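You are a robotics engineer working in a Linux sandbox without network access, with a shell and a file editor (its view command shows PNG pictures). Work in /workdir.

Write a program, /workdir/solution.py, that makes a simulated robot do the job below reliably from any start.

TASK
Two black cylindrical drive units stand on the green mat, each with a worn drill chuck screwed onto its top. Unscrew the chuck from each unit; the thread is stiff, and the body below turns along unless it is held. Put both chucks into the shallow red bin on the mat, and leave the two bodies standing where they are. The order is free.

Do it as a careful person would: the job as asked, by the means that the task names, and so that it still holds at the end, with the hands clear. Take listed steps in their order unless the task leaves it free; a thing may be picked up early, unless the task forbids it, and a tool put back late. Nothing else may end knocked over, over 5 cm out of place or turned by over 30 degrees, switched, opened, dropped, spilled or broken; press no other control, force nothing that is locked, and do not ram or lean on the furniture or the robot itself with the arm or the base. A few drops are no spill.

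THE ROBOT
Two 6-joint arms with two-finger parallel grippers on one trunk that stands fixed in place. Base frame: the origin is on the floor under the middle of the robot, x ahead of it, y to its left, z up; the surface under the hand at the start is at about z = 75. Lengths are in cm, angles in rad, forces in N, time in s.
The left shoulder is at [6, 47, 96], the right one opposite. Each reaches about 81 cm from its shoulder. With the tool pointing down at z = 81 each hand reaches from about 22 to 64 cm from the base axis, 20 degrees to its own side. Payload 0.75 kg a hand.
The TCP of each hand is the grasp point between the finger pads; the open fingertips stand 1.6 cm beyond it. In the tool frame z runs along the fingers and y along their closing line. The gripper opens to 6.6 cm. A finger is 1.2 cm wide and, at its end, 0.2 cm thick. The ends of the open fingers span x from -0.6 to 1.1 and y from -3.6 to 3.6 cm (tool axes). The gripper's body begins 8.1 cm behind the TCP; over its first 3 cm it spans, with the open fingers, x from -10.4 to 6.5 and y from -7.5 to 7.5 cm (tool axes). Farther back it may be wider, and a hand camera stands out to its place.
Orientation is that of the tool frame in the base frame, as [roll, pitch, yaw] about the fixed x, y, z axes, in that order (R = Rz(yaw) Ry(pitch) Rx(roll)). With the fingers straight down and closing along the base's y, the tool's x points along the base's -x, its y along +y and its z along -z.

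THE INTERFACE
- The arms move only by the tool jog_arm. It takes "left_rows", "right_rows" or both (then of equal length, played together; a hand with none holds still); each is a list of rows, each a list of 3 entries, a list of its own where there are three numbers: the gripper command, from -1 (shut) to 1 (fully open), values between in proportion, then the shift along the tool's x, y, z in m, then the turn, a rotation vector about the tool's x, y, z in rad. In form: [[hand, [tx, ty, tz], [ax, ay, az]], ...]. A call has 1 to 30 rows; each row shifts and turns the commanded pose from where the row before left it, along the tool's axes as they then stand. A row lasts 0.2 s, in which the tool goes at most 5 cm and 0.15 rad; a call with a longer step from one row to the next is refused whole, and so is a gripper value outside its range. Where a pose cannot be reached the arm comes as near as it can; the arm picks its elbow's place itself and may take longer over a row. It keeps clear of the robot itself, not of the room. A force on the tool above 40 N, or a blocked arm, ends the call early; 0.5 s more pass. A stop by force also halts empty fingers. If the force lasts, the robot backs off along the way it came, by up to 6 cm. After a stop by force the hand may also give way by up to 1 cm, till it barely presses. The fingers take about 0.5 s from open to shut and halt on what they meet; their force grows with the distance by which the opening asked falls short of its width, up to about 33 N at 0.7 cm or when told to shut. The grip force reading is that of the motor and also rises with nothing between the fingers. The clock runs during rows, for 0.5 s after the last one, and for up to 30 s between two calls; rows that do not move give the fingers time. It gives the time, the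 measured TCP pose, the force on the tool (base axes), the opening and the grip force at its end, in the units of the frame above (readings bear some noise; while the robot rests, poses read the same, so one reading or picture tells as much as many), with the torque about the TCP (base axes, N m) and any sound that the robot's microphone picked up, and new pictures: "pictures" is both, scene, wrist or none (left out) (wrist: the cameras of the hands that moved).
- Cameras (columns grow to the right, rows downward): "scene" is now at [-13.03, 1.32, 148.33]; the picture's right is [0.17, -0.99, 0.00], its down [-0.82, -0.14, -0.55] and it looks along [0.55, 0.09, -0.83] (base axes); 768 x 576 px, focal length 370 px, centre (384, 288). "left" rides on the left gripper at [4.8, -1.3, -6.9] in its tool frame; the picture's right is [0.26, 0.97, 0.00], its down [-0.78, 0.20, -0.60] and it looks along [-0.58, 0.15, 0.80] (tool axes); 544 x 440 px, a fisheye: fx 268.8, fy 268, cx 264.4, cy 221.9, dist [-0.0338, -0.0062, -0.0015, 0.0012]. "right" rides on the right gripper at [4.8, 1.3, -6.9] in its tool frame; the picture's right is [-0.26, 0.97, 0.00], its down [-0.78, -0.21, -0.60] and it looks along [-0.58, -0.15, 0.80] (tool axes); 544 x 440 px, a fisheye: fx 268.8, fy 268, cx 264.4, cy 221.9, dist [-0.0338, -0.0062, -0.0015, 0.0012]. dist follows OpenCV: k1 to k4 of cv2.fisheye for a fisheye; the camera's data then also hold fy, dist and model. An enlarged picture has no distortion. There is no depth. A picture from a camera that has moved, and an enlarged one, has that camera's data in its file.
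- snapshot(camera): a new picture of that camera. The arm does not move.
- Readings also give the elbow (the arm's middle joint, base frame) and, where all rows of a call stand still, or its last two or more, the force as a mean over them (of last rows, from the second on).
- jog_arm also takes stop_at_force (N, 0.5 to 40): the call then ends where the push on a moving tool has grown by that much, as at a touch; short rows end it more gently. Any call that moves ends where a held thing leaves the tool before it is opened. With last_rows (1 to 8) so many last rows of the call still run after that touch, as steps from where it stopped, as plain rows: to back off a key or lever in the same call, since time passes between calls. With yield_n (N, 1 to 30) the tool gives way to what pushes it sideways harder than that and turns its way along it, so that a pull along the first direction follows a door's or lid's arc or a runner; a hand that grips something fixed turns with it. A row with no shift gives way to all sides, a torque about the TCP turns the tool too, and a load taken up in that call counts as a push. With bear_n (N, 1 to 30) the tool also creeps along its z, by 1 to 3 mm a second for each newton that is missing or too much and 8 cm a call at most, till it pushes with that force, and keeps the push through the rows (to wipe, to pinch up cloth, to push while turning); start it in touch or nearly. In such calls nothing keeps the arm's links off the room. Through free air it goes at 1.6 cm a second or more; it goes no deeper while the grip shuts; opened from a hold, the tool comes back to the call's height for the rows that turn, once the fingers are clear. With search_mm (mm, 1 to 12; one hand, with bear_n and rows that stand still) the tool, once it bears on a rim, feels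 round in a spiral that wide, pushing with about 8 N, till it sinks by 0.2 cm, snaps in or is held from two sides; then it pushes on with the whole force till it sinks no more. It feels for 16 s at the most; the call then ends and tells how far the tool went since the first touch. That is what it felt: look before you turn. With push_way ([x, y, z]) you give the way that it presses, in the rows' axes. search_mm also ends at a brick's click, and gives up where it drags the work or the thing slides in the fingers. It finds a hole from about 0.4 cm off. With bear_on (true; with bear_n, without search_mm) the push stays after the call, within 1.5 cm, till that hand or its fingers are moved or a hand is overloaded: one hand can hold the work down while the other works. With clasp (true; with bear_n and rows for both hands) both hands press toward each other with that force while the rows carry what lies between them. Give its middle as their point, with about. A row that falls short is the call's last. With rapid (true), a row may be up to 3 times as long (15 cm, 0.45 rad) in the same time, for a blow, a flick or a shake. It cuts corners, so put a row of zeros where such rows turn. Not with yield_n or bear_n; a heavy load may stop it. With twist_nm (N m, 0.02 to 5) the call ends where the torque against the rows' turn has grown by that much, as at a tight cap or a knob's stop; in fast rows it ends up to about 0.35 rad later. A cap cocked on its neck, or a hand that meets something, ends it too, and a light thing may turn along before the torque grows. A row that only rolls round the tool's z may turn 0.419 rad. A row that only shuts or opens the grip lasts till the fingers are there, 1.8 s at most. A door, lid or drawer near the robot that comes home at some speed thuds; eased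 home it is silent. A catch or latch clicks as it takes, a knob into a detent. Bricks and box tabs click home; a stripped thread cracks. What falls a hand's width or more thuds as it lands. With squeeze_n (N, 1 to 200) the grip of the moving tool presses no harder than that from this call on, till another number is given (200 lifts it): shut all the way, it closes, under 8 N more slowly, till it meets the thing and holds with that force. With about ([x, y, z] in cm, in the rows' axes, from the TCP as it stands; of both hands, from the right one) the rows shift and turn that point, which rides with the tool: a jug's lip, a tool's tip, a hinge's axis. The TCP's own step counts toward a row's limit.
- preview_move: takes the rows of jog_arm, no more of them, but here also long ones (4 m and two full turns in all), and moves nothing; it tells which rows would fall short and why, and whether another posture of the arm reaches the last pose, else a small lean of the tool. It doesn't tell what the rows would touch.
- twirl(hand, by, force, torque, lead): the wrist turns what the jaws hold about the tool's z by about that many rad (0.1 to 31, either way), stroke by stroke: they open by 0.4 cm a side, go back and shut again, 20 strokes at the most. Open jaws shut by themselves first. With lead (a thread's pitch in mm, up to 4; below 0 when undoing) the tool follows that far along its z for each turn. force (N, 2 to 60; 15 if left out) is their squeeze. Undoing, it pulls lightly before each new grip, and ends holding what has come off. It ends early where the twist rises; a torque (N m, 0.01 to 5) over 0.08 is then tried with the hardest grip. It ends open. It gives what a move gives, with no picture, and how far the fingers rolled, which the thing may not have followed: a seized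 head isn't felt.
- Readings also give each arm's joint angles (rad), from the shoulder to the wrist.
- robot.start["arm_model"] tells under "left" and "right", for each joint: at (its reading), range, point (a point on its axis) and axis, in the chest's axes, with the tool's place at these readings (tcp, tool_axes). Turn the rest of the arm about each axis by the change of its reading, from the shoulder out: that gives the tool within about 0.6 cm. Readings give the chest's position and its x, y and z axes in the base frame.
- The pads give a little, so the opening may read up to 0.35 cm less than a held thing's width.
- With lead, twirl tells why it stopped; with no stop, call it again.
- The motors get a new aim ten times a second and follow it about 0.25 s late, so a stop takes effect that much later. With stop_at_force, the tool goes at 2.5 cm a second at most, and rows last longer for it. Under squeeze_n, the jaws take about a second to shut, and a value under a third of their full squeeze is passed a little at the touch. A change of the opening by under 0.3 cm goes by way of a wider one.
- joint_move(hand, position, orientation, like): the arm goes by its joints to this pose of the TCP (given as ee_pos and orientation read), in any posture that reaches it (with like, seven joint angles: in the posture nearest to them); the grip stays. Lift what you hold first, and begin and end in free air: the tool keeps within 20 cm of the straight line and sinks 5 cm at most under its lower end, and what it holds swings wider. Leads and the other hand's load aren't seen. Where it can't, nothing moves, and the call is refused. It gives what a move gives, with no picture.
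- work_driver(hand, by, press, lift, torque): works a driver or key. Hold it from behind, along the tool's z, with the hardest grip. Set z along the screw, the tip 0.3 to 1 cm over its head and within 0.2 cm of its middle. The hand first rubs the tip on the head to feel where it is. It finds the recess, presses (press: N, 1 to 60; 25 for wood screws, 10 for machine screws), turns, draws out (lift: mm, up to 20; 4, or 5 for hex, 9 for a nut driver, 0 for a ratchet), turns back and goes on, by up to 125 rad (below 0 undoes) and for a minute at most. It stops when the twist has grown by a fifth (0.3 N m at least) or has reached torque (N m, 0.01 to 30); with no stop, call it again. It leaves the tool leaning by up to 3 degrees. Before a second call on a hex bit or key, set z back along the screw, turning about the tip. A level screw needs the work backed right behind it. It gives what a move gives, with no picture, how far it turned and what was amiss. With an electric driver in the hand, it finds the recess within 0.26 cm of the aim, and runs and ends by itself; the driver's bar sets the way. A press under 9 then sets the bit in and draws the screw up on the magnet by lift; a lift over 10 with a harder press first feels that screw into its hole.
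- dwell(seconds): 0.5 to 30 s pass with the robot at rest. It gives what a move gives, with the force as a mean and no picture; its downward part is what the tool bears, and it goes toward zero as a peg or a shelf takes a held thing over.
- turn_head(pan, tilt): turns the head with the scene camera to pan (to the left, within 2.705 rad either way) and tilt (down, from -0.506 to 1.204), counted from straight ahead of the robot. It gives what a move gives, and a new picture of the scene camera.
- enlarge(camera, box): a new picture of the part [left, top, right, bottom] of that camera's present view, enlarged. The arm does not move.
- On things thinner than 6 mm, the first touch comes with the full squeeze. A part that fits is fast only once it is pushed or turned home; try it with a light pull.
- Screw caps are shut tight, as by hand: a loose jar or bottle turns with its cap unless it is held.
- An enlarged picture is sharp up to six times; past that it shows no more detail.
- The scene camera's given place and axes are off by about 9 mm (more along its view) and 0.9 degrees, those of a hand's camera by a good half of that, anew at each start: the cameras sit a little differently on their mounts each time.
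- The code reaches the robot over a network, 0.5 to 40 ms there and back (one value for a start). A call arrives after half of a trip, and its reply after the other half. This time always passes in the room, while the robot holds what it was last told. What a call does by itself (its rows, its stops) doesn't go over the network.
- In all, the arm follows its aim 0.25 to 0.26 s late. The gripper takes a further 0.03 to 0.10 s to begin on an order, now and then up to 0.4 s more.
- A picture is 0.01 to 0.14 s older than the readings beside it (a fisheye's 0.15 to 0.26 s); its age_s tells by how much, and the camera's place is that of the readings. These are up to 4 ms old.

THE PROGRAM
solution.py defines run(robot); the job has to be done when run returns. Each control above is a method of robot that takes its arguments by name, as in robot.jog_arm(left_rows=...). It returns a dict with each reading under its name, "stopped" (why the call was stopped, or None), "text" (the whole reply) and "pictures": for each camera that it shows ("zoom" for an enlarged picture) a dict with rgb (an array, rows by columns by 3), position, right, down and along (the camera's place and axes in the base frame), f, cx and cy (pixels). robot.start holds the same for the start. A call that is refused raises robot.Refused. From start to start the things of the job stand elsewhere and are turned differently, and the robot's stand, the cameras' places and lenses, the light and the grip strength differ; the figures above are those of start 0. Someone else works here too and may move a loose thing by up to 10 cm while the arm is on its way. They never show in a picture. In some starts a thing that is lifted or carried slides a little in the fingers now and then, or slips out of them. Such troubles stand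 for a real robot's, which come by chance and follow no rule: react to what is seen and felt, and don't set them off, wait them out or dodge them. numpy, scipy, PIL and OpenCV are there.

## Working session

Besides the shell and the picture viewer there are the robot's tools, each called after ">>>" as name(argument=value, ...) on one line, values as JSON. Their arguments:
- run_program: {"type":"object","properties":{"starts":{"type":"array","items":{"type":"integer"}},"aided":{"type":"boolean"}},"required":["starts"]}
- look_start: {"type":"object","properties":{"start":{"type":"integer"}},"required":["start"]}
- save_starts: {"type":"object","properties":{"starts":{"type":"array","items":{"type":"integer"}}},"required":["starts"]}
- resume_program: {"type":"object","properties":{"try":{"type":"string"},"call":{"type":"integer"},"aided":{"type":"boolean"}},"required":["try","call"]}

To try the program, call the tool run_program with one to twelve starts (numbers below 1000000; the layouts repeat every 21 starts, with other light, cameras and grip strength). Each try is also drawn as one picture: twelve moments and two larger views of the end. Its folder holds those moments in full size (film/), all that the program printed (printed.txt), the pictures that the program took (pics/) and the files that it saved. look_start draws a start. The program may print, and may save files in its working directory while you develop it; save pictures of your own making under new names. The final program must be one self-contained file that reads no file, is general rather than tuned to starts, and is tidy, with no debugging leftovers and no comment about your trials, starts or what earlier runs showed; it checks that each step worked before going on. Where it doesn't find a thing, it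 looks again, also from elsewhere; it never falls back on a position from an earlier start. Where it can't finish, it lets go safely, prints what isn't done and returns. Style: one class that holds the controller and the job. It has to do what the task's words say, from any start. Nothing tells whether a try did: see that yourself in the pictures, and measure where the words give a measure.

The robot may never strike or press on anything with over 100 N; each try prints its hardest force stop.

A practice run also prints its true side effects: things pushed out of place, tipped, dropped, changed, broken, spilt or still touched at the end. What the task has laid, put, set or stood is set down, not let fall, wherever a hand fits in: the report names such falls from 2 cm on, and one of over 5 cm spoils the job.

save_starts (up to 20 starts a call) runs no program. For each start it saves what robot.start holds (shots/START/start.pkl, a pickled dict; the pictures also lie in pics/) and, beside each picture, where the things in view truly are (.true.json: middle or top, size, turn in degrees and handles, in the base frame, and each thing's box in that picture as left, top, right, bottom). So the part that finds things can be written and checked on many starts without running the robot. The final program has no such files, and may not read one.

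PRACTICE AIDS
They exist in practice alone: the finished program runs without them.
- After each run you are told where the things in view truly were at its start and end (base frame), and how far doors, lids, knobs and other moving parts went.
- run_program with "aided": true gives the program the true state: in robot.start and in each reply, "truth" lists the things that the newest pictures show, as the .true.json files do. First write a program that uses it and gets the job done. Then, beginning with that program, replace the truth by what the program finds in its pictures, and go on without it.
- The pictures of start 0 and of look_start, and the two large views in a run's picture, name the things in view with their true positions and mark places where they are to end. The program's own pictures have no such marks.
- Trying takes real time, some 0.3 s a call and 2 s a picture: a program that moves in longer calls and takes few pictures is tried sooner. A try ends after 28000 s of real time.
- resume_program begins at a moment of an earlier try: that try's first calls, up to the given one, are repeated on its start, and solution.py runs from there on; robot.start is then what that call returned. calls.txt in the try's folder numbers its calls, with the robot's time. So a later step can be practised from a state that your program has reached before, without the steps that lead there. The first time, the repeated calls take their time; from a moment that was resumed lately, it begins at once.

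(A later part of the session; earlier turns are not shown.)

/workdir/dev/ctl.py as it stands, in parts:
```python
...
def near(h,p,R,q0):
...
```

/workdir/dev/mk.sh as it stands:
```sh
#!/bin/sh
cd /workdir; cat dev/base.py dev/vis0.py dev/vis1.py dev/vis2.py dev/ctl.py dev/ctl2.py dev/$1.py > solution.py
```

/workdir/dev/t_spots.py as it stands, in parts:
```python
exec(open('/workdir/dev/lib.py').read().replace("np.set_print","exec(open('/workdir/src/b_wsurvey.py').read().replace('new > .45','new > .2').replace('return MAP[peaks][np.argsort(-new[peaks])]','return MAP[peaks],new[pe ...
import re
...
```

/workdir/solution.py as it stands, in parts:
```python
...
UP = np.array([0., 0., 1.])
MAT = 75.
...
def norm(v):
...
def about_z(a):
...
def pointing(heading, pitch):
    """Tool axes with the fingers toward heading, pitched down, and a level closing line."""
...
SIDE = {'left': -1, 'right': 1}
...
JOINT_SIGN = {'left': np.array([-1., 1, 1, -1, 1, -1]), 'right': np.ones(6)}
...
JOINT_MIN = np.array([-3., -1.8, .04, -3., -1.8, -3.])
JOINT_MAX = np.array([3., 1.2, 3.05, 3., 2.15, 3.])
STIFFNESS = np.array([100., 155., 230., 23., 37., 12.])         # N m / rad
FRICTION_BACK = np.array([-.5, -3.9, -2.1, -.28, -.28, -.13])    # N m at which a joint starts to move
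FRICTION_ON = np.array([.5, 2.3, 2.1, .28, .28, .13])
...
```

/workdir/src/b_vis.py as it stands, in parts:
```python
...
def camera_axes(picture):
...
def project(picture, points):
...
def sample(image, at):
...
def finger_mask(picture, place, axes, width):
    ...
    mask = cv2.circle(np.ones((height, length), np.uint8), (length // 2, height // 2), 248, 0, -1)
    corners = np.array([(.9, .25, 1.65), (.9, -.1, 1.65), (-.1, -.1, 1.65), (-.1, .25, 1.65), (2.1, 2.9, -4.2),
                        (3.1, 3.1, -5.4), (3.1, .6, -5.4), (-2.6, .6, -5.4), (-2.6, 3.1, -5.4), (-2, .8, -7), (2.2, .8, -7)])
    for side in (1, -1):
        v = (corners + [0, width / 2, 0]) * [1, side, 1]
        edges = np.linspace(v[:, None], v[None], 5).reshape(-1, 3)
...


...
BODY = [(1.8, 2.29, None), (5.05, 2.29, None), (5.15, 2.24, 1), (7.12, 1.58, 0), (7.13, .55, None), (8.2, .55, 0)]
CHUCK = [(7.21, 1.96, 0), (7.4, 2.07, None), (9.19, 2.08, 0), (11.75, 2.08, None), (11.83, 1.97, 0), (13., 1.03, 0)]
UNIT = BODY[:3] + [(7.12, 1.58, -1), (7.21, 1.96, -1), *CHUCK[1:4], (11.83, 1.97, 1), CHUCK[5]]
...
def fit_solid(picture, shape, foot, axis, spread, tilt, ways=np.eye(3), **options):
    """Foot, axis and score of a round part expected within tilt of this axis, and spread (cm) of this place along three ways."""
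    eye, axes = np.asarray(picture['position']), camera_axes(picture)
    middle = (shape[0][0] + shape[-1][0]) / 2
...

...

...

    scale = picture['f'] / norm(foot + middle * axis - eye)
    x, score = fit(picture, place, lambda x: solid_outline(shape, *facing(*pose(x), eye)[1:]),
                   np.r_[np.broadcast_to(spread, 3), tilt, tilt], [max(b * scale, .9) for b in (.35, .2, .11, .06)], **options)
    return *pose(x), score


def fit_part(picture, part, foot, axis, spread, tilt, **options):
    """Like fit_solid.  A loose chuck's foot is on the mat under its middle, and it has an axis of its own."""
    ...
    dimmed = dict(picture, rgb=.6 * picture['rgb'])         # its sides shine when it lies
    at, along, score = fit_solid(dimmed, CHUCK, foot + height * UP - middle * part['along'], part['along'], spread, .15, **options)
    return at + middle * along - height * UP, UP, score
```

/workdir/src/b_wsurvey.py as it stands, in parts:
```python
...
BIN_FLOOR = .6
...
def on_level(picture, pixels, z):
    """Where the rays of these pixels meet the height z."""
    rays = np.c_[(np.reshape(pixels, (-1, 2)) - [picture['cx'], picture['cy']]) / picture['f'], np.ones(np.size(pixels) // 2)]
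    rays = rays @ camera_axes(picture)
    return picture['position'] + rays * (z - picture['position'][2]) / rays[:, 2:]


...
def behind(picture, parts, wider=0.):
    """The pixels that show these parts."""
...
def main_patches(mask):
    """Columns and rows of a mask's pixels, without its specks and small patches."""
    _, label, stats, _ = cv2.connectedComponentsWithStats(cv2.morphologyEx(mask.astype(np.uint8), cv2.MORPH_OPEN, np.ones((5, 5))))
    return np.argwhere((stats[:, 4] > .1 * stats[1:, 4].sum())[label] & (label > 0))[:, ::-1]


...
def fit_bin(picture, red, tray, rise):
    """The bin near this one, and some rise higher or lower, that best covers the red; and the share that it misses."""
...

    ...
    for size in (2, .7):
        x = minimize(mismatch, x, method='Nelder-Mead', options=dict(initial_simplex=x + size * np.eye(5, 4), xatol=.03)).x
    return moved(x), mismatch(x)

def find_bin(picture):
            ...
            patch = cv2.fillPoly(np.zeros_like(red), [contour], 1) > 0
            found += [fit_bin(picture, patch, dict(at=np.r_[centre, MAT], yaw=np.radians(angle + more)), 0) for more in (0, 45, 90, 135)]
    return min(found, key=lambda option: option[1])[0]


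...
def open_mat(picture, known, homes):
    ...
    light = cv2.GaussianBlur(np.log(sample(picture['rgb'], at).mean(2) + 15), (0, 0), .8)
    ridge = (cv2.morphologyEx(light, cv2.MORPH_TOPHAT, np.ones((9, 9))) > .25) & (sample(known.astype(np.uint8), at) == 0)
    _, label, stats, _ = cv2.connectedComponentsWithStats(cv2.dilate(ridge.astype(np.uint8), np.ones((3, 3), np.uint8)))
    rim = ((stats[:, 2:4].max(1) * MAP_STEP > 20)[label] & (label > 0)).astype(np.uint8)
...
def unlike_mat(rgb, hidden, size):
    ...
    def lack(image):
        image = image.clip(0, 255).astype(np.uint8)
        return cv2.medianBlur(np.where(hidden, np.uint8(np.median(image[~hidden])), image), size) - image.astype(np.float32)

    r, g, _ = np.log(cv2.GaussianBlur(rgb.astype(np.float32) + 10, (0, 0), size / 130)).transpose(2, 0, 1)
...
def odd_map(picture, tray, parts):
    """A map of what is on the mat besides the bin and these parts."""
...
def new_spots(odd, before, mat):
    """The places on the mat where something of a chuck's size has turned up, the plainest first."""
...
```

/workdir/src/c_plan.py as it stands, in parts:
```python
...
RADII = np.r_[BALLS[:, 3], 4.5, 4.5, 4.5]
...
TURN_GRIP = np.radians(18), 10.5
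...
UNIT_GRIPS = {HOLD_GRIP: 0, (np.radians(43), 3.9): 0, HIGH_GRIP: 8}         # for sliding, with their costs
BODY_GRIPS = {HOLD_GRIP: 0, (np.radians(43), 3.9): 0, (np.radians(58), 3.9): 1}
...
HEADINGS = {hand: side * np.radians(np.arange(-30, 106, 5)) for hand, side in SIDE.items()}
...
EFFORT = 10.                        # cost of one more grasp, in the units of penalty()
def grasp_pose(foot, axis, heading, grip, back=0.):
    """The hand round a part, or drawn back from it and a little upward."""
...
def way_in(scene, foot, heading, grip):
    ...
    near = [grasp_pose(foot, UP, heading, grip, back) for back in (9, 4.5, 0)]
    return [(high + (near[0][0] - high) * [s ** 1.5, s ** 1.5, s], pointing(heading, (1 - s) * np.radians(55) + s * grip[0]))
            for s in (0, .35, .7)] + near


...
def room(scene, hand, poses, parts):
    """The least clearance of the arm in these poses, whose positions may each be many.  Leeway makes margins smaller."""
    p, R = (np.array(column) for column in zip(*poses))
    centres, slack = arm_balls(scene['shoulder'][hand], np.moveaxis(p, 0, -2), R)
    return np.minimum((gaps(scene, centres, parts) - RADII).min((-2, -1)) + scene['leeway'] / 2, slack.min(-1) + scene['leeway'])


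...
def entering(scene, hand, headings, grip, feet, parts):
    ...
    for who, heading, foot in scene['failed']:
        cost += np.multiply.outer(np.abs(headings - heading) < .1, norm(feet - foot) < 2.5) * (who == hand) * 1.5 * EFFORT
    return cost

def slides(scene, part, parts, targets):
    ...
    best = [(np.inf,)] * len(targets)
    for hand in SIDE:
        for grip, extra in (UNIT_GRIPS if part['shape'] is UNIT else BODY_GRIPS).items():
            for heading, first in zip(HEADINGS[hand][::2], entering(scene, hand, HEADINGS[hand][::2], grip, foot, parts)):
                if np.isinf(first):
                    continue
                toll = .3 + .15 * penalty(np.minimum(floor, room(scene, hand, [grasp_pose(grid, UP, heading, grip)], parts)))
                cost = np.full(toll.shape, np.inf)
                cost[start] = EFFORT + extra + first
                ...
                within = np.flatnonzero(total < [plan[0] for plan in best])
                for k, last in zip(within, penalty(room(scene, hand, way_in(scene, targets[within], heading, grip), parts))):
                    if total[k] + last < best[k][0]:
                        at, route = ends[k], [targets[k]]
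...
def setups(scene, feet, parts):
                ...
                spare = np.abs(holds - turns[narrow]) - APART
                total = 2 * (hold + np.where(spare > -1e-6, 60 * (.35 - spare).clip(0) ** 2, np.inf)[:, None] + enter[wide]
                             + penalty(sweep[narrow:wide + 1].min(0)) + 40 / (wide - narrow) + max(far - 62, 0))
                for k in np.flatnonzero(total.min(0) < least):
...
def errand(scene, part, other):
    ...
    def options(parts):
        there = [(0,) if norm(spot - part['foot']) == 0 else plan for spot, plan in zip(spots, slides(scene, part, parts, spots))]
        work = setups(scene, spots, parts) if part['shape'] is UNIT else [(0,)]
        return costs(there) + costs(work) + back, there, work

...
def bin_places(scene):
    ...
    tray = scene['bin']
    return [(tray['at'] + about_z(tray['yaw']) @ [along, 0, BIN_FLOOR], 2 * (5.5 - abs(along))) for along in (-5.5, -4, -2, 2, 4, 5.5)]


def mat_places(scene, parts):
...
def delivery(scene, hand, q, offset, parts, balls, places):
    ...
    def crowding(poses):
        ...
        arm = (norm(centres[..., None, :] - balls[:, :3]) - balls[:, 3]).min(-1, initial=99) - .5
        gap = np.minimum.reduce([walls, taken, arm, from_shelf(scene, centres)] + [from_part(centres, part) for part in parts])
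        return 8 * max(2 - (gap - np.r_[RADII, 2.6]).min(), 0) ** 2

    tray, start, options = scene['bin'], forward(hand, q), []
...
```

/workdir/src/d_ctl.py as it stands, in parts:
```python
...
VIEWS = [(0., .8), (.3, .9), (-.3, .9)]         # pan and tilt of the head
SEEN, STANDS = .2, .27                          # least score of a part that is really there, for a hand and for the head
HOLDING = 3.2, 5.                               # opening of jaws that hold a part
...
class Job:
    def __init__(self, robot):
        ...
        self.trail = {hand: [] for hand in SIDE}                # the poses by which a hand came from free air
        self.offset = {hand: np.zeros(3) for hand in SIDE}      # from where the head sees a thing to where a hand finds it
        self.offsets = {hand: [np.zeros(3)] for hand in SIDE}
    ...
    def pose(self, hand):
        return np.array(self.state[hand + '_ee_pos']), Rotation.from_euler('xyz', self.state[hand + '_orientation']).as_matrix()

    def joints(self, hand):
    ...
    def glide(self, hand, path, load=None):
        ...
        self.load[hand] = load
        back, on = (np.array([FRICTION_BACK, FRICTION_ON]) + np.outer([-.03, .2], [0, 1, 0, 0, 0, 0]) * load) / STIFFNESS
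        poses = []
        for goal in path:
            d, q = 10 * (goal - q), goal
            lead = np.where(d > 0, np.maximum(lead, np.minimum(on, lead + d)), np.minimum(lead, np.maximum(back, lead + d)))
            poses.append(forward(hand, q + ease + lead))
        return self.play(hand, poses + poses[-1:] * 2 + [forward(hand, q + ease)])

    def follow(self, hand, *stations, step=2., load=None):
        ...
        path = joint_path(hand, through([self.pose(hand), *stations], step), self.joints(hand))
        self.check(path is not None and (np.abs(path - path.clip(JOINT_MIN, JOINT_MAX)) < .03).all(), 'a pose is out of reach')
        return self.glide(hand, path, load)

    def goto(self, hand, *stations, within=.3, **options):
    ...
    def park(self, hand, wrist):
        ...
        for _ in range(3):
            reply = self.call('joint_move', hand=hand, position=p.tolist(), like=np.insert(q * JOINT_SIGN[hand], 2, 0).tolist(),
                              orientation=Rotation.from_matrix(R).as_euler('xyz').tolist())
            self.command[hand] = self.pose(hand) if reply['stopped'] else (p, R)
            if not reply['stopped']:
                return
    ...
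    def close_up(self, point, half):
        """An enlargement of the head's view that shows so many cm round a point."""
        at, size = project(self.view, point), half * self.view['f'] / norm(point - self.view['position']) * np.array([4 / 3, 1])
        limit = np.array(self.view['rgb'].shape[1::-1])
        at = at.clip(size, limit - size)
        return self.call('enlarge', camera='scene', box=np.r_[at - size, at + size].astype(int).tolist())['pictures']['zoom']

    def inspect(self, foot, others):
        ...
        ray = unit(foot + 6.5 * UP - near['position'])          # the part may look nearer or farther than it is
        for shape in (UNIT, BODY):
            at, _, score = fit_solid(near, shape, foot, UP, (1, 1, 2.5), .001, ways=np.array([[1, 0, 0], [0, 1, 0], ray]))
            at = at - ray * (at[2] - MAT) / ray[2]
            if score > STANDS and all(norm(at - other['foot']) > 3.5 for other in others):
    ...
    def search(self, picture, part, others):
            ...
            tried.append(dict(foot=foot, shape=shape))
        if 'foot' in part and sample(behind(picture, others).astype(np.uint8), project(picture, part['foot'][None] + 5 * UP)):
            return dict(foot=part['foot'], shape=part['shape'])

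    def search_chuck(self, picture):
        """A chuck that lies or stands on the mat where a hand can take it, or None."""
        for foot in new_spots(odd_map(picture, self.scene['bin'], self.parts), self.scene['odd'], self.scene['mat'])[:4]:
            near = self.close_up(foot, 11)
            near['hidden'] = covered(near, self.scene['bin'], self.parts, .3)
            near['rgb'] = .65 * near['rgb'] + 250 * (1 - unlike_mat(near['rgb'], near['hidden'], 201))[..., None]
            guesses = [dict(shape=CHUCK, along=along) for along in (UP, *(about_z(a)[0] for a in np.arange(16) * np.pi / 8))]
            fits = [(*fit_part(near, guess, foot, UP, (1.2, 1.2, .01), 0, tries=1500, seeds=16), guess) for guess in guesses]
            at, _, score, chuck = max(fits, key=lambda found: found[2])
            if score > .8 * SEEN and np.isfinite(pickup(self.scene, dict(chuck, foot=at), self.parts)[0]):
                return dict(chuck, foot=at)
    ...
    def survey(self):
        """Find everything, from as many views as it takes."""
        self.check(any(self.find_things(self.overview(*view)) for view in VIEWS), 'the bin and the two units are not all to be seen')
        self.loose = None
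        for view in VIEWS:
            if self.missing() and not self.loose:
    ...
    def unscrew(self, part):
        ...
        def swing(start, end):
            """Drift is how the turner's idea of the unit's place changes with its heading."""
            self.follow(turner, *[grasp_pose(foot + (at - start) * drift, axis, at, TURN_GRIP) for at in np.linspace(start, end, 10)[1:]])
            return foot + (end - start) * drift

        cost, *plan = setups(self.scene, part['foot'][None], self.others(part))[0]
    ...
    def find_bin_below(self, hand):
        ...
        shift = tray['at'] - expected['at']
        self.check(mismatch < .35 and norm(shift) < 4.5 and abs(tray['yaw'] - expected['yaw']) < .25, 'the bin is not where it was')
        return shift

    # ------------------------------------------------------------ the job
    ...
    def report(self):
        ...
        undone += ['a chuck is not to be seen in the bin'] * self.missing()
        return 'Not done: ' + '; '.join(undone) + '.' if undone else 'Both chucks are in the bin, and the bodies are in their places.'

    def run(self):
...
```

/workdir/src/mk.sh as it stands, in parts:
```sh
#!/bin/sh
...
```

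```bash
cd /workdir && python3 - <<'E'
def edit(path, pairs):
    s=open(path).read()
    for a,b in pairs:
        assert s.count(a)==1, (path, a, s.count(a))
        s=s.replace(a,b)
    open(path,'w').write(s)

edit('src/b_vis.py', [
("""    corners = np.array([(.9, .25, 1.65), (.9, -.1, 1.65), (-.1, -.1, 1.65), (-.1, .25, 1.65), (2.1, 2.9, -4.2),
                        (3.1, 3.1, -5.4), (3.1, .6, -5.4), (-2.6, .6, -5.4), (-2.6, 3.1, -5.4), (-2, .8, -7), (2.2, .8, -7)])
""","""    corners = np.array([(.9, .25, 1.65), (.9, -.1, 1.65), (-.1, -.1, 1.65), (-.1, .25, 1.65), (2.1, 2.9, -4.2),
                        (3.1, 3.1, -5.4), (3.1, .6, -5.4), (-2.6, .6, -5.4), (-2.6, 3.1, -5.4),
                        (-2, .8, -7), (2.2, .8, -7)])
"""),
('''    """Foot, axis and score of a round part expected within tilt of this axis, and spread (cm) of this place along three ways."""
''','''    """Foot, axis and score of a round part.

    It is expected within tilt of this axis, and within spread (cm) of this foot along three ways.
    """
'''),
("""    scale = picture['f'] / norm(foot + middle * axis - eye)
""","""    scale = picture['f'] / norm(foot + middle * axis - eye)
    blurs = [max(size * scale, .9) for size in (.35, .2, .11, .06)]
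"""),
("tilt, tilt], [max(b * scale, .9) for b in (.35, .2, .11, .06)], **options)","tilt, tilt], blurs, **options)"),
("""    at, along, score = fit_solid(dimmed, CHUCK, foot + height * UP - middle * part['along'], part['along'], spread, .15, **options)
""","""    expected = foot + height * UP - middle * part['along']
    at, along, score = fit_solid(dimmed, CHUCK, expected, part['along'], spread, .15, **options)
"""),
])
edit('src/b_wsurvey.py', [
("""    rays = np.c_[(np.reshape(pixels, (-1, 2)) - [picture['cx'], picture['cy']]) / picture['f'], np.ones(np.size(pixels) // 2)]
    rays = rays @ camera_axes(picture)
""","""    slopes = (np.reshape(pixels, (-1, 2)) - [picture['cx'], picture['cy']]) / picture['f']
    rays = np.c_[slopes, np.ones(len(slopes))] @ camera_axes(picture)
"""),
("""    _, label, stats, _ = cv2.connectedComponentsWithStats(cv2.morphologyEx(mask.astype(np.uint8), cv2.MORPH_OPEN, np.ones((5, 5))))
""","""    opened = cv2.morphologyEx(mask.astype(np.uint8), cv2.MORPH_OPEN, np.ones((5, 5)))
    _, label, stats, _ = cv2.connectedComponentsWithStats(opened)
"""),
("""        x = minimize(mismatch, x, method='Nelder-Mead', options=dict(initial_simplex=x + size * np.eye(5, 4), xatol=.03)).x
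""","""        options = dict(initial_simplex=x + size * np.eye(5, 4), xatol=.03)
        x = minimize(mismatch, x, method='Nelder-Mead', options=options).x
"""),
("""            found += [fit_bin(picture, patch, dict(at=np.r_[centre, MAT], yaw=np.radians(angle + more)), 0) for more in (0, 45, 90, 135)]
""","""            found += [fit_bin(picture, patch, dict(at=np.r_[centre, MAT], yaw=np.radians(angle + more)), 0)
                      for more in (0, 45, 90, 135)]
"""),
("""    ridge = (cv2.morphologyEx(light, cv2.MORPH_TOPHAT, np.ones((9, 9))) > .25) & (sample(known.astype(np.uint8), at) == 0)
""","""    ridge = cv2.morphologyEx(light, cv2.MORPH_TOPHAT, np.ones((9, 9))) > .25
    ridge &= sample(known.astype(np.uint8), at) == 0
"""),
("""        return cv2.medianBlur(np.where(hidden, np.uint8(np.median(image[~hidden])), image), size) - image.astype(np.float32)
""","""        patched = np.where(hidden, np.uint8(np.median(image[~hidden])), image)
        return cv2.medianBlur(patched, size) - image.astype(np.float32)
"""),
])
edit('src/c_plan.py', [
("""    return [(high + (near[0][0] - high) * [s ** 1.5, s ** 1.5, s], pointing(heading, (1 - s) * np.radians(55) + s * grip[0]))
            for s in (0, .35, .7)] + near
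""","""    return [(high + (near[0][0] - high) * [s ** 1.5, s ** 1.5, s],
             pointing(heading, (1 - s) * np.radians(55) + s * grip[0])) for s in (0, .35, .7)] + near
"""),
('''    """The least clearance of the arm in these poses, whose positions may each be many.  Leeway makes margins smaller."""
''','''    """The least clearance of the arm in these poses, whose positions may each be many.  Leeway adds to it."""
'''),
("""    return np.minimum((gaps(scene, centres, parts) - RADII).min((-2, -1)) + scene['leeway'] / 2, slack.min(-1) + scene['leeway'])
""","""    gap = (gaps(scene, centres, parts) - RADII).min((-2, -1))
    return np.minimum(gap + scene['leeway'] / 2, slack.min(-1) + scene['leeway'])
"""),
("""        cost += np.multiply.outer(np.abs(headings - heading) < .1, norm(feet - foot) < 2.5) * (who == hand) * 1.5 * EFFORT
""","""        if who == hand:
            cost += 1.5 * EFFORT * np.multiply.outer(np.abs(headings - heading) < .1, norm(feet - foot) < 2.5)
"""),
("""    for hand in SIDE:
        for grip, extra in (UNIT_GRIPS if part['shape'] is UNIT else BODY_GRIPS).items():
            for heading, first in zip(HEADINGS[hand][::2], entering(scene, hand, HEADINGS[hand][::2], grip, foot, parts)):
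""","""    for hand in SIDE:
        headings = HEADINGS[hand][::2]
        for grip, extra in (UNIT_GRIPS if part['shape'] is UNIT else BODY_GRIPS).items():
            for heading, first in zip(headings, entering(scene, hand, headings, grip, foot, parts)):
"""),
("""                toll = .3 + .15 * penalty(np.minimum(floor, room(scene, hand, [grasp_pose(grid, UP, heading, grip)], parts)))
""","""                arm = room(scene, hand, [grasp_pose(grid, UP, heading, grip)], parts)
                toll = .3 + .15 * penalty(np.minimum(floor, arm))
"""),
("""                for k, last in zip(within, penalty(room(scene, hand, way_in(scene, targets[within], heading, grip), parts))):
""","""                leaving = penalty(room(scene, hand, way_in(scene, targets[within], heading, grip), parts))
                for k, last in zip(within, leaving):
"""),
("""                total = 2 * (hold + np.where(spare > -1e-6, 60 * (.35 - spare).clip(0) ** 2, np.inf)[:, None] + enter[wide]
""","""                crowding = np.where(spare > -1e-6, 60 * (.35 - spare).clip(0) ** 2, np.inf)
                total = 2 * (hold + crowding[:, None] + enter[wide]
"""),
("""        there = [(0,) if norm(spot - part['foot']) == 0 else plan for spot, plan in zip(spots, slides(scene, part, parts, spots))]
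""","""        there = [(0,) if norm(spot - part['foot']) == 0 else plan
                 for spot, plan in zip(spots, slides(scene, part, parts, spots))]
"""),
("""    return [(tray['at'] + about_z(tray['yaw']) @ [along, 0, BIN_FLOOR], 2 * (5.5 - abs(along))) for along in (-5.5, -4, -2, 2, 4, 5.5)]
""","""    return [(tray['at'] + about_z(tray['yaw']) @ [along, 0, BIN_FLOOR], 2 * (5.5 - abs(along)))
            for along in (-5.5, -4, -2, 2, 4, 5.5)]
"""),
("""        gap = np.minimum.reduce([walls, taken, arm, from_shelf(scene, centres)] + [from_part(centres, part) for part in parts])
""","""        gap = np.minimum.reduce([walls, taken, arm, from_shelf(scene, centres)]
                                + [from_part(centres, part) for part in parts])
"""),
])
edit('src/d_ctl.py', [
("# least score of a part that is really there, for a hand and for the head","# least score of a real part, for a hand and for the head"),
("# from where the head sees a thing to where a hand finds it","# from a thing as the head sees it to the hand's view"),
("""        return np.array(self.state[hand + '_ee_pos']), Rotation.from_euler('xyz', self.state[hand + '_orientation']).as_matrix()
""","""        R = Rotation.from_euler('xyz', self.state[hand + '_orientation']).as_matrix()
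        return np.array(self.state[hand + '_ee_pos']), R
"""),
("""        back, on = (np.array([FRICTION_BACK, FRICTION_ON]) + np.outer([-.03, .2], [0, 1, 0, 0, 0, 0]) * load) / STIFFNESS
""","""        friction = np.array([FRICTION_BACK, FRICTION_ON]) + np.outer([-.03, .2], [0, 1, 0, 0, 0, 0]) * load
        back, on = friction / STIFFNESS
"""),
("""            lead = np.where(d > 0, np.maximum(lead, np.minimum(on, lead + d)), np.minimum(lead, np.maximum(back, lead + d)))
""","""            lead = np.where(d > 0, np.maximum(lead, np.minimum(on, lead + d)),
                            np.minimum(lead, np.maximum(back, lead + d)))
"""),
("""        self.check(path is not None and (np.abs(path - path.clip(JOINT_MIN, JOINT_MAX)) < .03).all(), 'a pose is out of reach')
""","""        self.check(path is not None and (np.abs(path - path.clip(JOINT_MIN, JOINT_MAX)) < .03).all(),
                   'a pose is out of reach')
"""),
("""            reply = self.call('joint_move', hand=hand, position=p.tolist(), like=np.insert(q * JOINT_SIGN[hand], 2, 0).tolist(),
                              orientation=Rotation.from_matrix(R).as_euler('xyz').tolist())
""","""            reply = self.call('joint_move', hand=hand, position=p.tolist(),
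                              orientation=Rotation.from_matrix(R).as_euler('xyz').tolist(),
                              like=np.insert(q * JOINT_SIGN[hand], 2, 0).tolist())
"""),
("""        at, size = project(self.view, point), half * self.view['f'] / norm(point - self.view['position']) * np.array([4 / 3, 1])
        limit = np.array(self.view['rgb'].shape[1::-1])
        at = at.clip(size, limit - size)
        return self.call('enlarge', camera='scene', box=np.r_[at - size, at + size].astype(int).tolist())['pictures']['zoom']
""","""        size = half * self.view['f'] / norm(point - self.view['position']) * np.array([4 / 3, 1])
        at = project(self.view, point).clip(size, np.array(self.view['rgb'].shape[1::-1]) - size)
        box = np.r_[at - size, at + size].astype(int).tolist()
        return self.call('enlarge', camera='scene', box=box)['pictures']['zoom']
"""),
("""        for shape in (UNIT, BODY):
            at, _, score = fit_solid(near, shape, foot, UP, (1, 1, 2.5), .001, ways=np.array([[1, 0, 0], [0, 1, 0], ray]))
""","""        ways = np.array([[1, 0, 0], [0, 1, 0], ray])
        for shape in (UNIT, BODY):
            at, _, score = fit_solid(near, shape, foot, UP, (1, 1, 2.5), .001, ways=ways)
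"""),
("""        if 'foot' in part and sample(behind(picture, others).astype(np.uint8), project(picture, part['foot'][None] + 5 * UP)):
""","""        hidden = behind(picture, others).astype(np.uint8)
        if 'foot' in part and sample(hidden, project(picture, part['foot'][None] + 5 * UP)):
"""),
("""        for foot in new_spots(odd_map(picture, self.scene['bin'], self.parts), self.scene['odd'], self.scene['mat'])[:4]:
""","""        odd = odd_map(picture, self.scene['bin'], self.parts)
        guesses = [dict(shape=CHUCK, along=along) for along in (UP, *(about_z(k * np.pi / 8)[0] for k in range(16)))]
        for foot in new_spots(odd, self.scene['odd'], self.scene['mat'])[:4]:
"""),
("""            guesses = [dict(shape=CHUCK, along=along) for along in (UP, *(about_z(a)[0] for a in np.arange(16) * np.pi / 8))]
            fits = [(*fit_part(near, guess, foot, UP, (1.2, 1.2, .01), 0, tries=1500, seeds=16), guess) for guess in guesses]
""","""            fits = [(*fit_part(near, guess, foot, UP, (1.2, 1.2, .01), 0, tries=1500, seeds=16), guess)
                    for guess in guesses]
"""),
("""        self.check(any(self.find_things(self.overview(*view)) for view in VIEWS), 'the bin and the two units are not all to be seen')
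""","""        self.check(any(self.find_things(self.overview(*view)) for view in VIEWS),
                   'the bin and the two units are not all to be seen')
"""),
("""            self.follow(turner, *[grasp_pose(foot + (at - start) * drift, axis, at, TURN_GRIP) for at in np.linspace(start, end, 10)[1:]])
""","""            self.follow(turner, *[grasp_pose(foot + (at - start) * drift, axis, at, TURN_GRIP)
                                  for at in np.linspace(start, end, 10)[1:]])
"""),
("""        self.check(mismatch < .35 and norm(shift) < 4.5 and abs(tray['yaw'] - expected['yaw']) < .25, 'the bin is not where it was')
""","""        self.check(mismatch < .35 and norm(shift) < 4.5 and abs(tray['yaw'] - expected['yaw']) < .25,
                   'the bin is not where it was')
"""),
("""        return 'Not done: ' + '; '.join(undone) + '.' if undone else 'Both chucks are in the bin, and the bodies are in their places.'
""","""        if undone:
            return 'Not done: ' + '; '.join(undone) + '.'
        return 'Both chucks are in the bin, and the bodies are in their places.'
"""),
])
E
awk '{ if (length($0) > 120) print FILENAME":"FNR": "$0 }' src/[a-h]_*.py; src/mk.sh final; wc solution.py; md5sum solution.py
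```

```text
 1363  8702 69175 solution.py
a469920974640bdacca911754b4343ae  solution.py
```

>>> run_program(starts=[100,101,102,103,104,105,106,107,108,109,110,111])

```text
start 100: the program ran to its end; ended at 814 s after 405 calls; force stops 0; side effects: none; picture: runs/034_start100/film.png
truly, at the start (base frame, cm): drive unit middle [58.9, 5.4, 78.6], turned 38.0 degrees; keyless chuck middle [58.9, 5.4, 85.5], turned 38.0 degrees; parts bin middle [42.3, 9.5, 77.3], turned 142.0 degrees; drive unit middle [64.4, -15.9, 78.6], turned 85.0 degrees; keyless chuck middle [64.4, -15.9, 85.5], turned 85.0 degrees
truly, at the end (base frame, cm): drive unit middle [59.3, 4.9, 78.6], turned 38.0 degrees; keyless chuck middle [40.1, 9.8, 77.5], turned 150.0 degrees; parts bin middle [42.4, 9.4, 77.3], turned 142.0 degrees; drive unit middle [64.6, -16.0, 78.6], turned 83.0 degrees; keyless chuck middle [46.7, 5.4, 77.4], turned -120.0 degrees
Both chucks are in the bin, and the bodies are in their places.

start 101: the program ran to its end; ended at 699 s after 347 calls; force stops 0; side effects: none; picture: runs/034_start101/film.png
truly, at the start (base frame, cm): drive unit middle [61.0, 27.8, 78.6], turned 25.0 degrees; keyless chuck middle [61.0, 27.8, 85.5], turned 25.0 degrees; parts bin middle [38.2, 24.6, 77.3], turned 123.0 degrees; drive unit middle [56.9, 0.9, 78.6], turned 5.0 degrees; keyless chuck middle [56.9, 0.9, 85.5], turned 5.0 degrees
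truly, at the end (base frame, cm): drive unit middle [61.3, 28.7, 78.6], turned 22.0 degrees; keyless chuck middle [35.6, 27.6, 77.4], turned -154.0 degrees; parts bin middle [38.2, 24.7, 77.3], turned 123.0 degrees; drive unit middle [56.7, 0.9, 78.6], turned 5.0 degrees; keyless chuck middle [42.8, 19.7, 77.4], turned 0.0 degrees
Both chucks are in the bin, and the bodies are in their places.

start 102: the program ran to its end; ended at 1322 s after 655 calls; force stops 2, the hardest at 40 N; side effects: none; picture: runs/034_start102/film.png
truly, at the start (base frame, cm): drive unit middle [60.3, 8.9, 78.6], turned -147.0 degrees; keyless chuck middle [60.3, 8.9, 85.5], turned -147.0 degrees; parts bin middle [37.4, -1.0, 77.3], turned 56.0 degrees; drive unit middle [54.5, -24.8, 78.6], turned -176.0 degrees; keyless chuck middle [54.5, -24.8, 85.5], turned -176.0 degrees
truly, at the end (base frame, cm): drive unit middle [60.4, 8.5, 78.6], turned -148.0 degrees; keyless chuck middle [40.3, 4.2, 77.4], turned -33.0 degrees; parts bin middle [37.4, -1.1, 77.3], turned 57.0 degrees; drive unit middle [54.6, -24.6, 78.6], turned -175.0 degrees; keyless chuck middle [34.6, -5.1, 78.5], turned -160.0 degrees
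A step failed: the part is out of the right hand's reach
Both chucks are in the bin, and the bodies are in their places.

start 103: the program ran to its end; ended at 799 s after 376 calls; force stops 0; side effects: none; picture: runs/034_start103/film.png
truly, at the start (base frame, cm): drive unit middle [62.0, 9.9, 78.6], turned -141.0 degrees; keyless chuck middle [62.0, 9.9, 85.5], turned -141.0 degrees; parts bin middle [37.2, -15.9, 77.3], turned -87.0 degrees; drive unit middle [59.5, -4.4, 78.6], turned -100.0 degrees; keyless chuck middle [59.5, -4.4, 85.5], turned -100.0 degrees
truly, at the end (base frame, cm): drive unit middle [62.8, 9.2, 78.6], turned -140.0 degrees; keyless chuck middle [37.9, -9.3, 77.4], turned -6.0 degrees; parts bin middle [37.2, -15.7, 77.3], turned -87.0 degrees; drive unit middle [60.1, -4.7, 78.6], turned -104.0 degrees; keyless chuck middle [37.6, -19.5, 77.4], turned 4.0 degrees
A step failed: the right hand has lost sight of its part
Both chucks are in the bin, and the bodies are in their places.

start 104: the program ran to its end; ended at 802 s after 373 calls; force stops 0; side effects: none; picture: runs/034_start104/film.png
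truly, at the start (base frame, cm): drive unit middle [56.8, 18.0, 78.6], turned 60.0 degrees; keyless chuck middle [56.8, 18.0, 85.5], turned 60.0 degrees; parts bin middle [41.7, 17.4, 77.2], turned -105.0 degrees; drive unit middle [50.3, -1.1, 78.6], turned 135.0 degrees; keyless chuck middle [50.3, -1.1, 85.5], turned 135.0 degrees
truly, at the end (base frame, cm): drive unit middle [57.5, 18.3, 78.6], turned 60.0 degrees; keyless chuck middle [40.5, 11.5, 77.3], turned 166.0 degrees; parts bin middle [41.7, 17.4, 77.2], turned -105.0 degrees; drive unit middle [50.9, -1.2, 78.6], turned 135.0 degrees; keyless chuck middle [43.7, 23.4, 77.4], turned -50.0 degrees
Both chucks are in the bin, and the bodies are in their places.

start 105: the program ran to its end; ended at 1015 s after 484 calls; force stops 0; side effects: none; picture: runs/034_start105/film.png
truly, at the start (base frame, cm): drive unit middle [59.9, 4.7, 78.6], turned -162.0 degrees; keyless chuck middle [59.9, 4.7, 85.5], turned -162.0 degrees; parts bin middle [39.7, 8.3, 77.3], turned -131.0 degrees; drive unit middle [59.8, -4.4, 78.6], turned -159.0 degrees; keyless chuck middle [59.8, -4.4, 85.5], turned -159.0 degrees
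truly, at the end (base frame, cm): drive unit middle [60.7, 4.8, 78.6], turned -161.0 degrees; keyless chuck middle [35.1, 4.1, 77.4], turned -49.0 degrees; parts bin middle [39.7, 8.2, 77.3], turned -131.0 degrees; drive unit middle [59.7, -4.0, 78.6], turned -170.0 degrees; keyless chuck middle [42.6, 10.9, 77.4], turned -58.0 degrees
A step failed: the right hand has lost sight of its part
Both chucks are in the bin, and the bodies are in their places.

start 106: the program ran to its end; ended at 928 s after 409 calls; force stops 0; side effects: none; picture: runs/034_start106/film.png
truly, at the start (base frame, cm): drive unit middle [52.1, -17.0, 78.6], turned -87.0 degrees; keyless chuck middle [52.1, -17.0, 85.5], turned -87.0 degrees; parts bin middle [34.1, 3.5, 77.2], turned 86.0 degrees; drive unit middle [61.3, -5.5, 78.6], turned 35.0 degrees; keyless chuck middle [61.3, -5.5, 85.5], turned 35.0 degrees
truly, at the end (base frame, cm): drive unit middle [52.1, -17.4, 78.6], turned -87.0 degrees; keyless chuck middle [34.9, 6.9, 77.4], turned 108.0 degrees; parts bin middle [34.1, 3.5, 77.2], turned 86.0 degrees; drive unit middle [61.2, -5.4, 78.6], turned 40.0 degrees; keyless chuck middle [34.6, -2.2, 77.3], turned 54.0 degrees
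A step failed: the part is out of the right hand's reach
Both chucks are in the bin, and the bodies are in their places.

start 107: the program ran to its end; ended at 857 s after 402 calls; force stops 0; side effects: none; picture: runs/034_start107/film.png
truly, at the start (base frame, cm): drive unit middle [54.6, 14.6, 78.6], turned -55.0 degrees; keyless chuck middle [54.6, 14.6, 85.5], turned -55.0 degrees; parts bin middle [40.9, 13.3, 77.2], turned -95.0 degrees; drive unit middle [55.9, -5.5, 78.6], turned -91.0 degrees; keyless chuck middle [55.9, -5.5, 85.5], turned -91.0 degrees
truly, at the end (base frame, cm): drive unit middle [55.2, 14.7, 78.6], turned -57.0 degrees; keyless chuck middle [40.5, 7.3, 77.3], turned 13.0 degrees; parts bin middle [40.9, 13.3, 77.2], turned -95.0 degrees; drive unit middle [56.5, -5.0, 78.6], turned -89.0 degrees; keyless chuck middle [41.5, 18.8, 77.4], turned 128.0 degrees
Both chucks are in the bin, and the bodies are in their places.

start 108: the program ran to its end; ended at 712 s after 313 calls; force stops 0; side effects: none; picture: runs/034_start108/film.png
truly, at the start (base frame, cm): drive unit middle [55.5, 18.0, 78.6], turned -153.0 degrees; keyless chuck middle [55.5, 18.0, 85.5], turned -153.0 degrees; parts bin middle [40.8, 3.3, 77.3], turned -111.0 degrees; drive unit middle [55.5, 5.0, 78.6], turned 105.0 degrees; keyless chuck middle [55.5, 5.0, 85.5], turned 105.0 degrees
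truly, at the end (base frame, cm): drive unit middle [55.5, 18.0, 78.6], turned -153.0 degrees; keyless chuck middle [55.5, 18.0, 85.5], turned -153.0 degrees; parts bin middle [40.8, 3.3, 77.3], turned -111.0 degrees; drive unit middle [55.6, 5.0, 78.6], turned 109.0 degrees; keyless chuck middle [43.7, 7.2, 77.4], turned -62.0 degrees
A step failed: there is no way to slide a part
A step failed: there is no way to slide a part
A step failed: there is no way to slide a part
A step failed: there is no way to slide a part
A step failed: there is no way to slide a part
A step failed: there is no way to slide a part
A step failed: there is no way to slide a part
A step failed: there is no way to slide a part
A step failed: there is no way to slide a part
A step failed: there is no way to slide a part
A step failed: there is no way to slide a part
A step failed: there is no way to slide a part
A step failed: there is no way to slide a part
A step failed: there is no way to slide a part
A step failed: there is no way to slide a part
Not done: a chuck is still on its unit.

start 109: the program ran to its end; ended at 870 s after 395 calls; force stops 0; side effects: none; picture: runs/034_start109/film.png
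truly, at the start (base frame, cm): drive unit middle [65.6, 28.7, 78.6], turned 129.0 degrees; keyless chuck middle [65.6, 28.7, 85.5], turned 129.0 degrees; parts bin middle [40.4, 26.4, 77.3], turned -25.0 degrees; drive unit middle [49.4, 5.8, 78.6], turned 38.0 degrees; keyless chuck middle [49.4, 5.8, 85.5], turned 38.0 degrees
truly, at the end (base frame, cm): drive unit middle [65.7, 28.8, 78.6], turned 123.0 degrees; keyless chuck middle [36.7, 29.1, 77.4], turned -152.0 degrees; parts bin middle [40.4, 26.4, 77.3], turned -25.0 degrees; drive unit middle [49.7, 6.3, 78.6], turned 38.0 degrees; keyless chuck middle [44.1, 24.0, 77.4], turned 179.0 degrees
Both chucks are in the bin, and the bodies are in their places.

start 110: the program ran to its end; ended at 731 s after 358 calls; force stops 0; side effects: none; picture: runs/034_start110/film.png
truly, at the start (base frame, cm): drive unit middle [50.8, 1.0, 78.6], turned 44.0 degrees; keyless chuck middle [50.8, 1.0, 85.5], turned 44.0 degrees; parts bin middle [40.1, -23.6, 77.3], turned -53.0 degrees; drive unit middle [69.4, -23.4, 78.6], turned -26.0 degrees; keyless chuck middle [69.4, -23.4, 85.5], turned -26.0 degrees
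truly, at the end (base frame, cm): drive unit middle [50.3, 1.1, 78.6], turned 43.0 degrees; keyless chuck middle [35.4, -19.5, 77.5], turned -164.0 degrees; parts bin middle [40.2, -23.6, 77.3], turned -53.0 degrees; drive unit middle [69.7, -23.2, 78.6], turned -17.0 degrees; keyless chuck middle [42.9, -26.2, 77.4], turned -165.0 degrees
Both chucks are in the bin, and the bodies are in their places.

start 111: the program ran to its end; ended at 933 s after 473 calls; force stops 0; side effects: none; picture: runs/034_start111/film.png
truly, at the start (base frame, cm): drive unit middle [58.7, 1.0, 78.6], turned 13.0 degrees; keyless chuck middle [58.7, 1.0, 85.5], turned 13.0 degrees; parts bin middle [36.8, -5.5, 77.2], turned -180.0 degrees; drive unit middle [52.0, 9.8, 78.6], turned 155.0 degrees; keyless chuck middle [52.0, 9.8, 85.5], turned 155.0 degrees
truly, at the end (base frame, cm): drive unit middle [58.3, 1.2, 78.6], turned 14.0 degrees; keyless chuck middle [42.3, -7.0, 77.4], turned 16.0 degrees; parts bin middle [36.8, -5.5, 77.2], turned -180.0 degrees; drive unit middle [52.4, 9.7, 78.6], turned 163.0 degrees; keyless chuck middle [32.1, -5.6, 77.4], turned 48.0 degrees
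A step failed: the left hand has lost sight of its part
Both chucks are in the bin, and the bodies are in their places.
```

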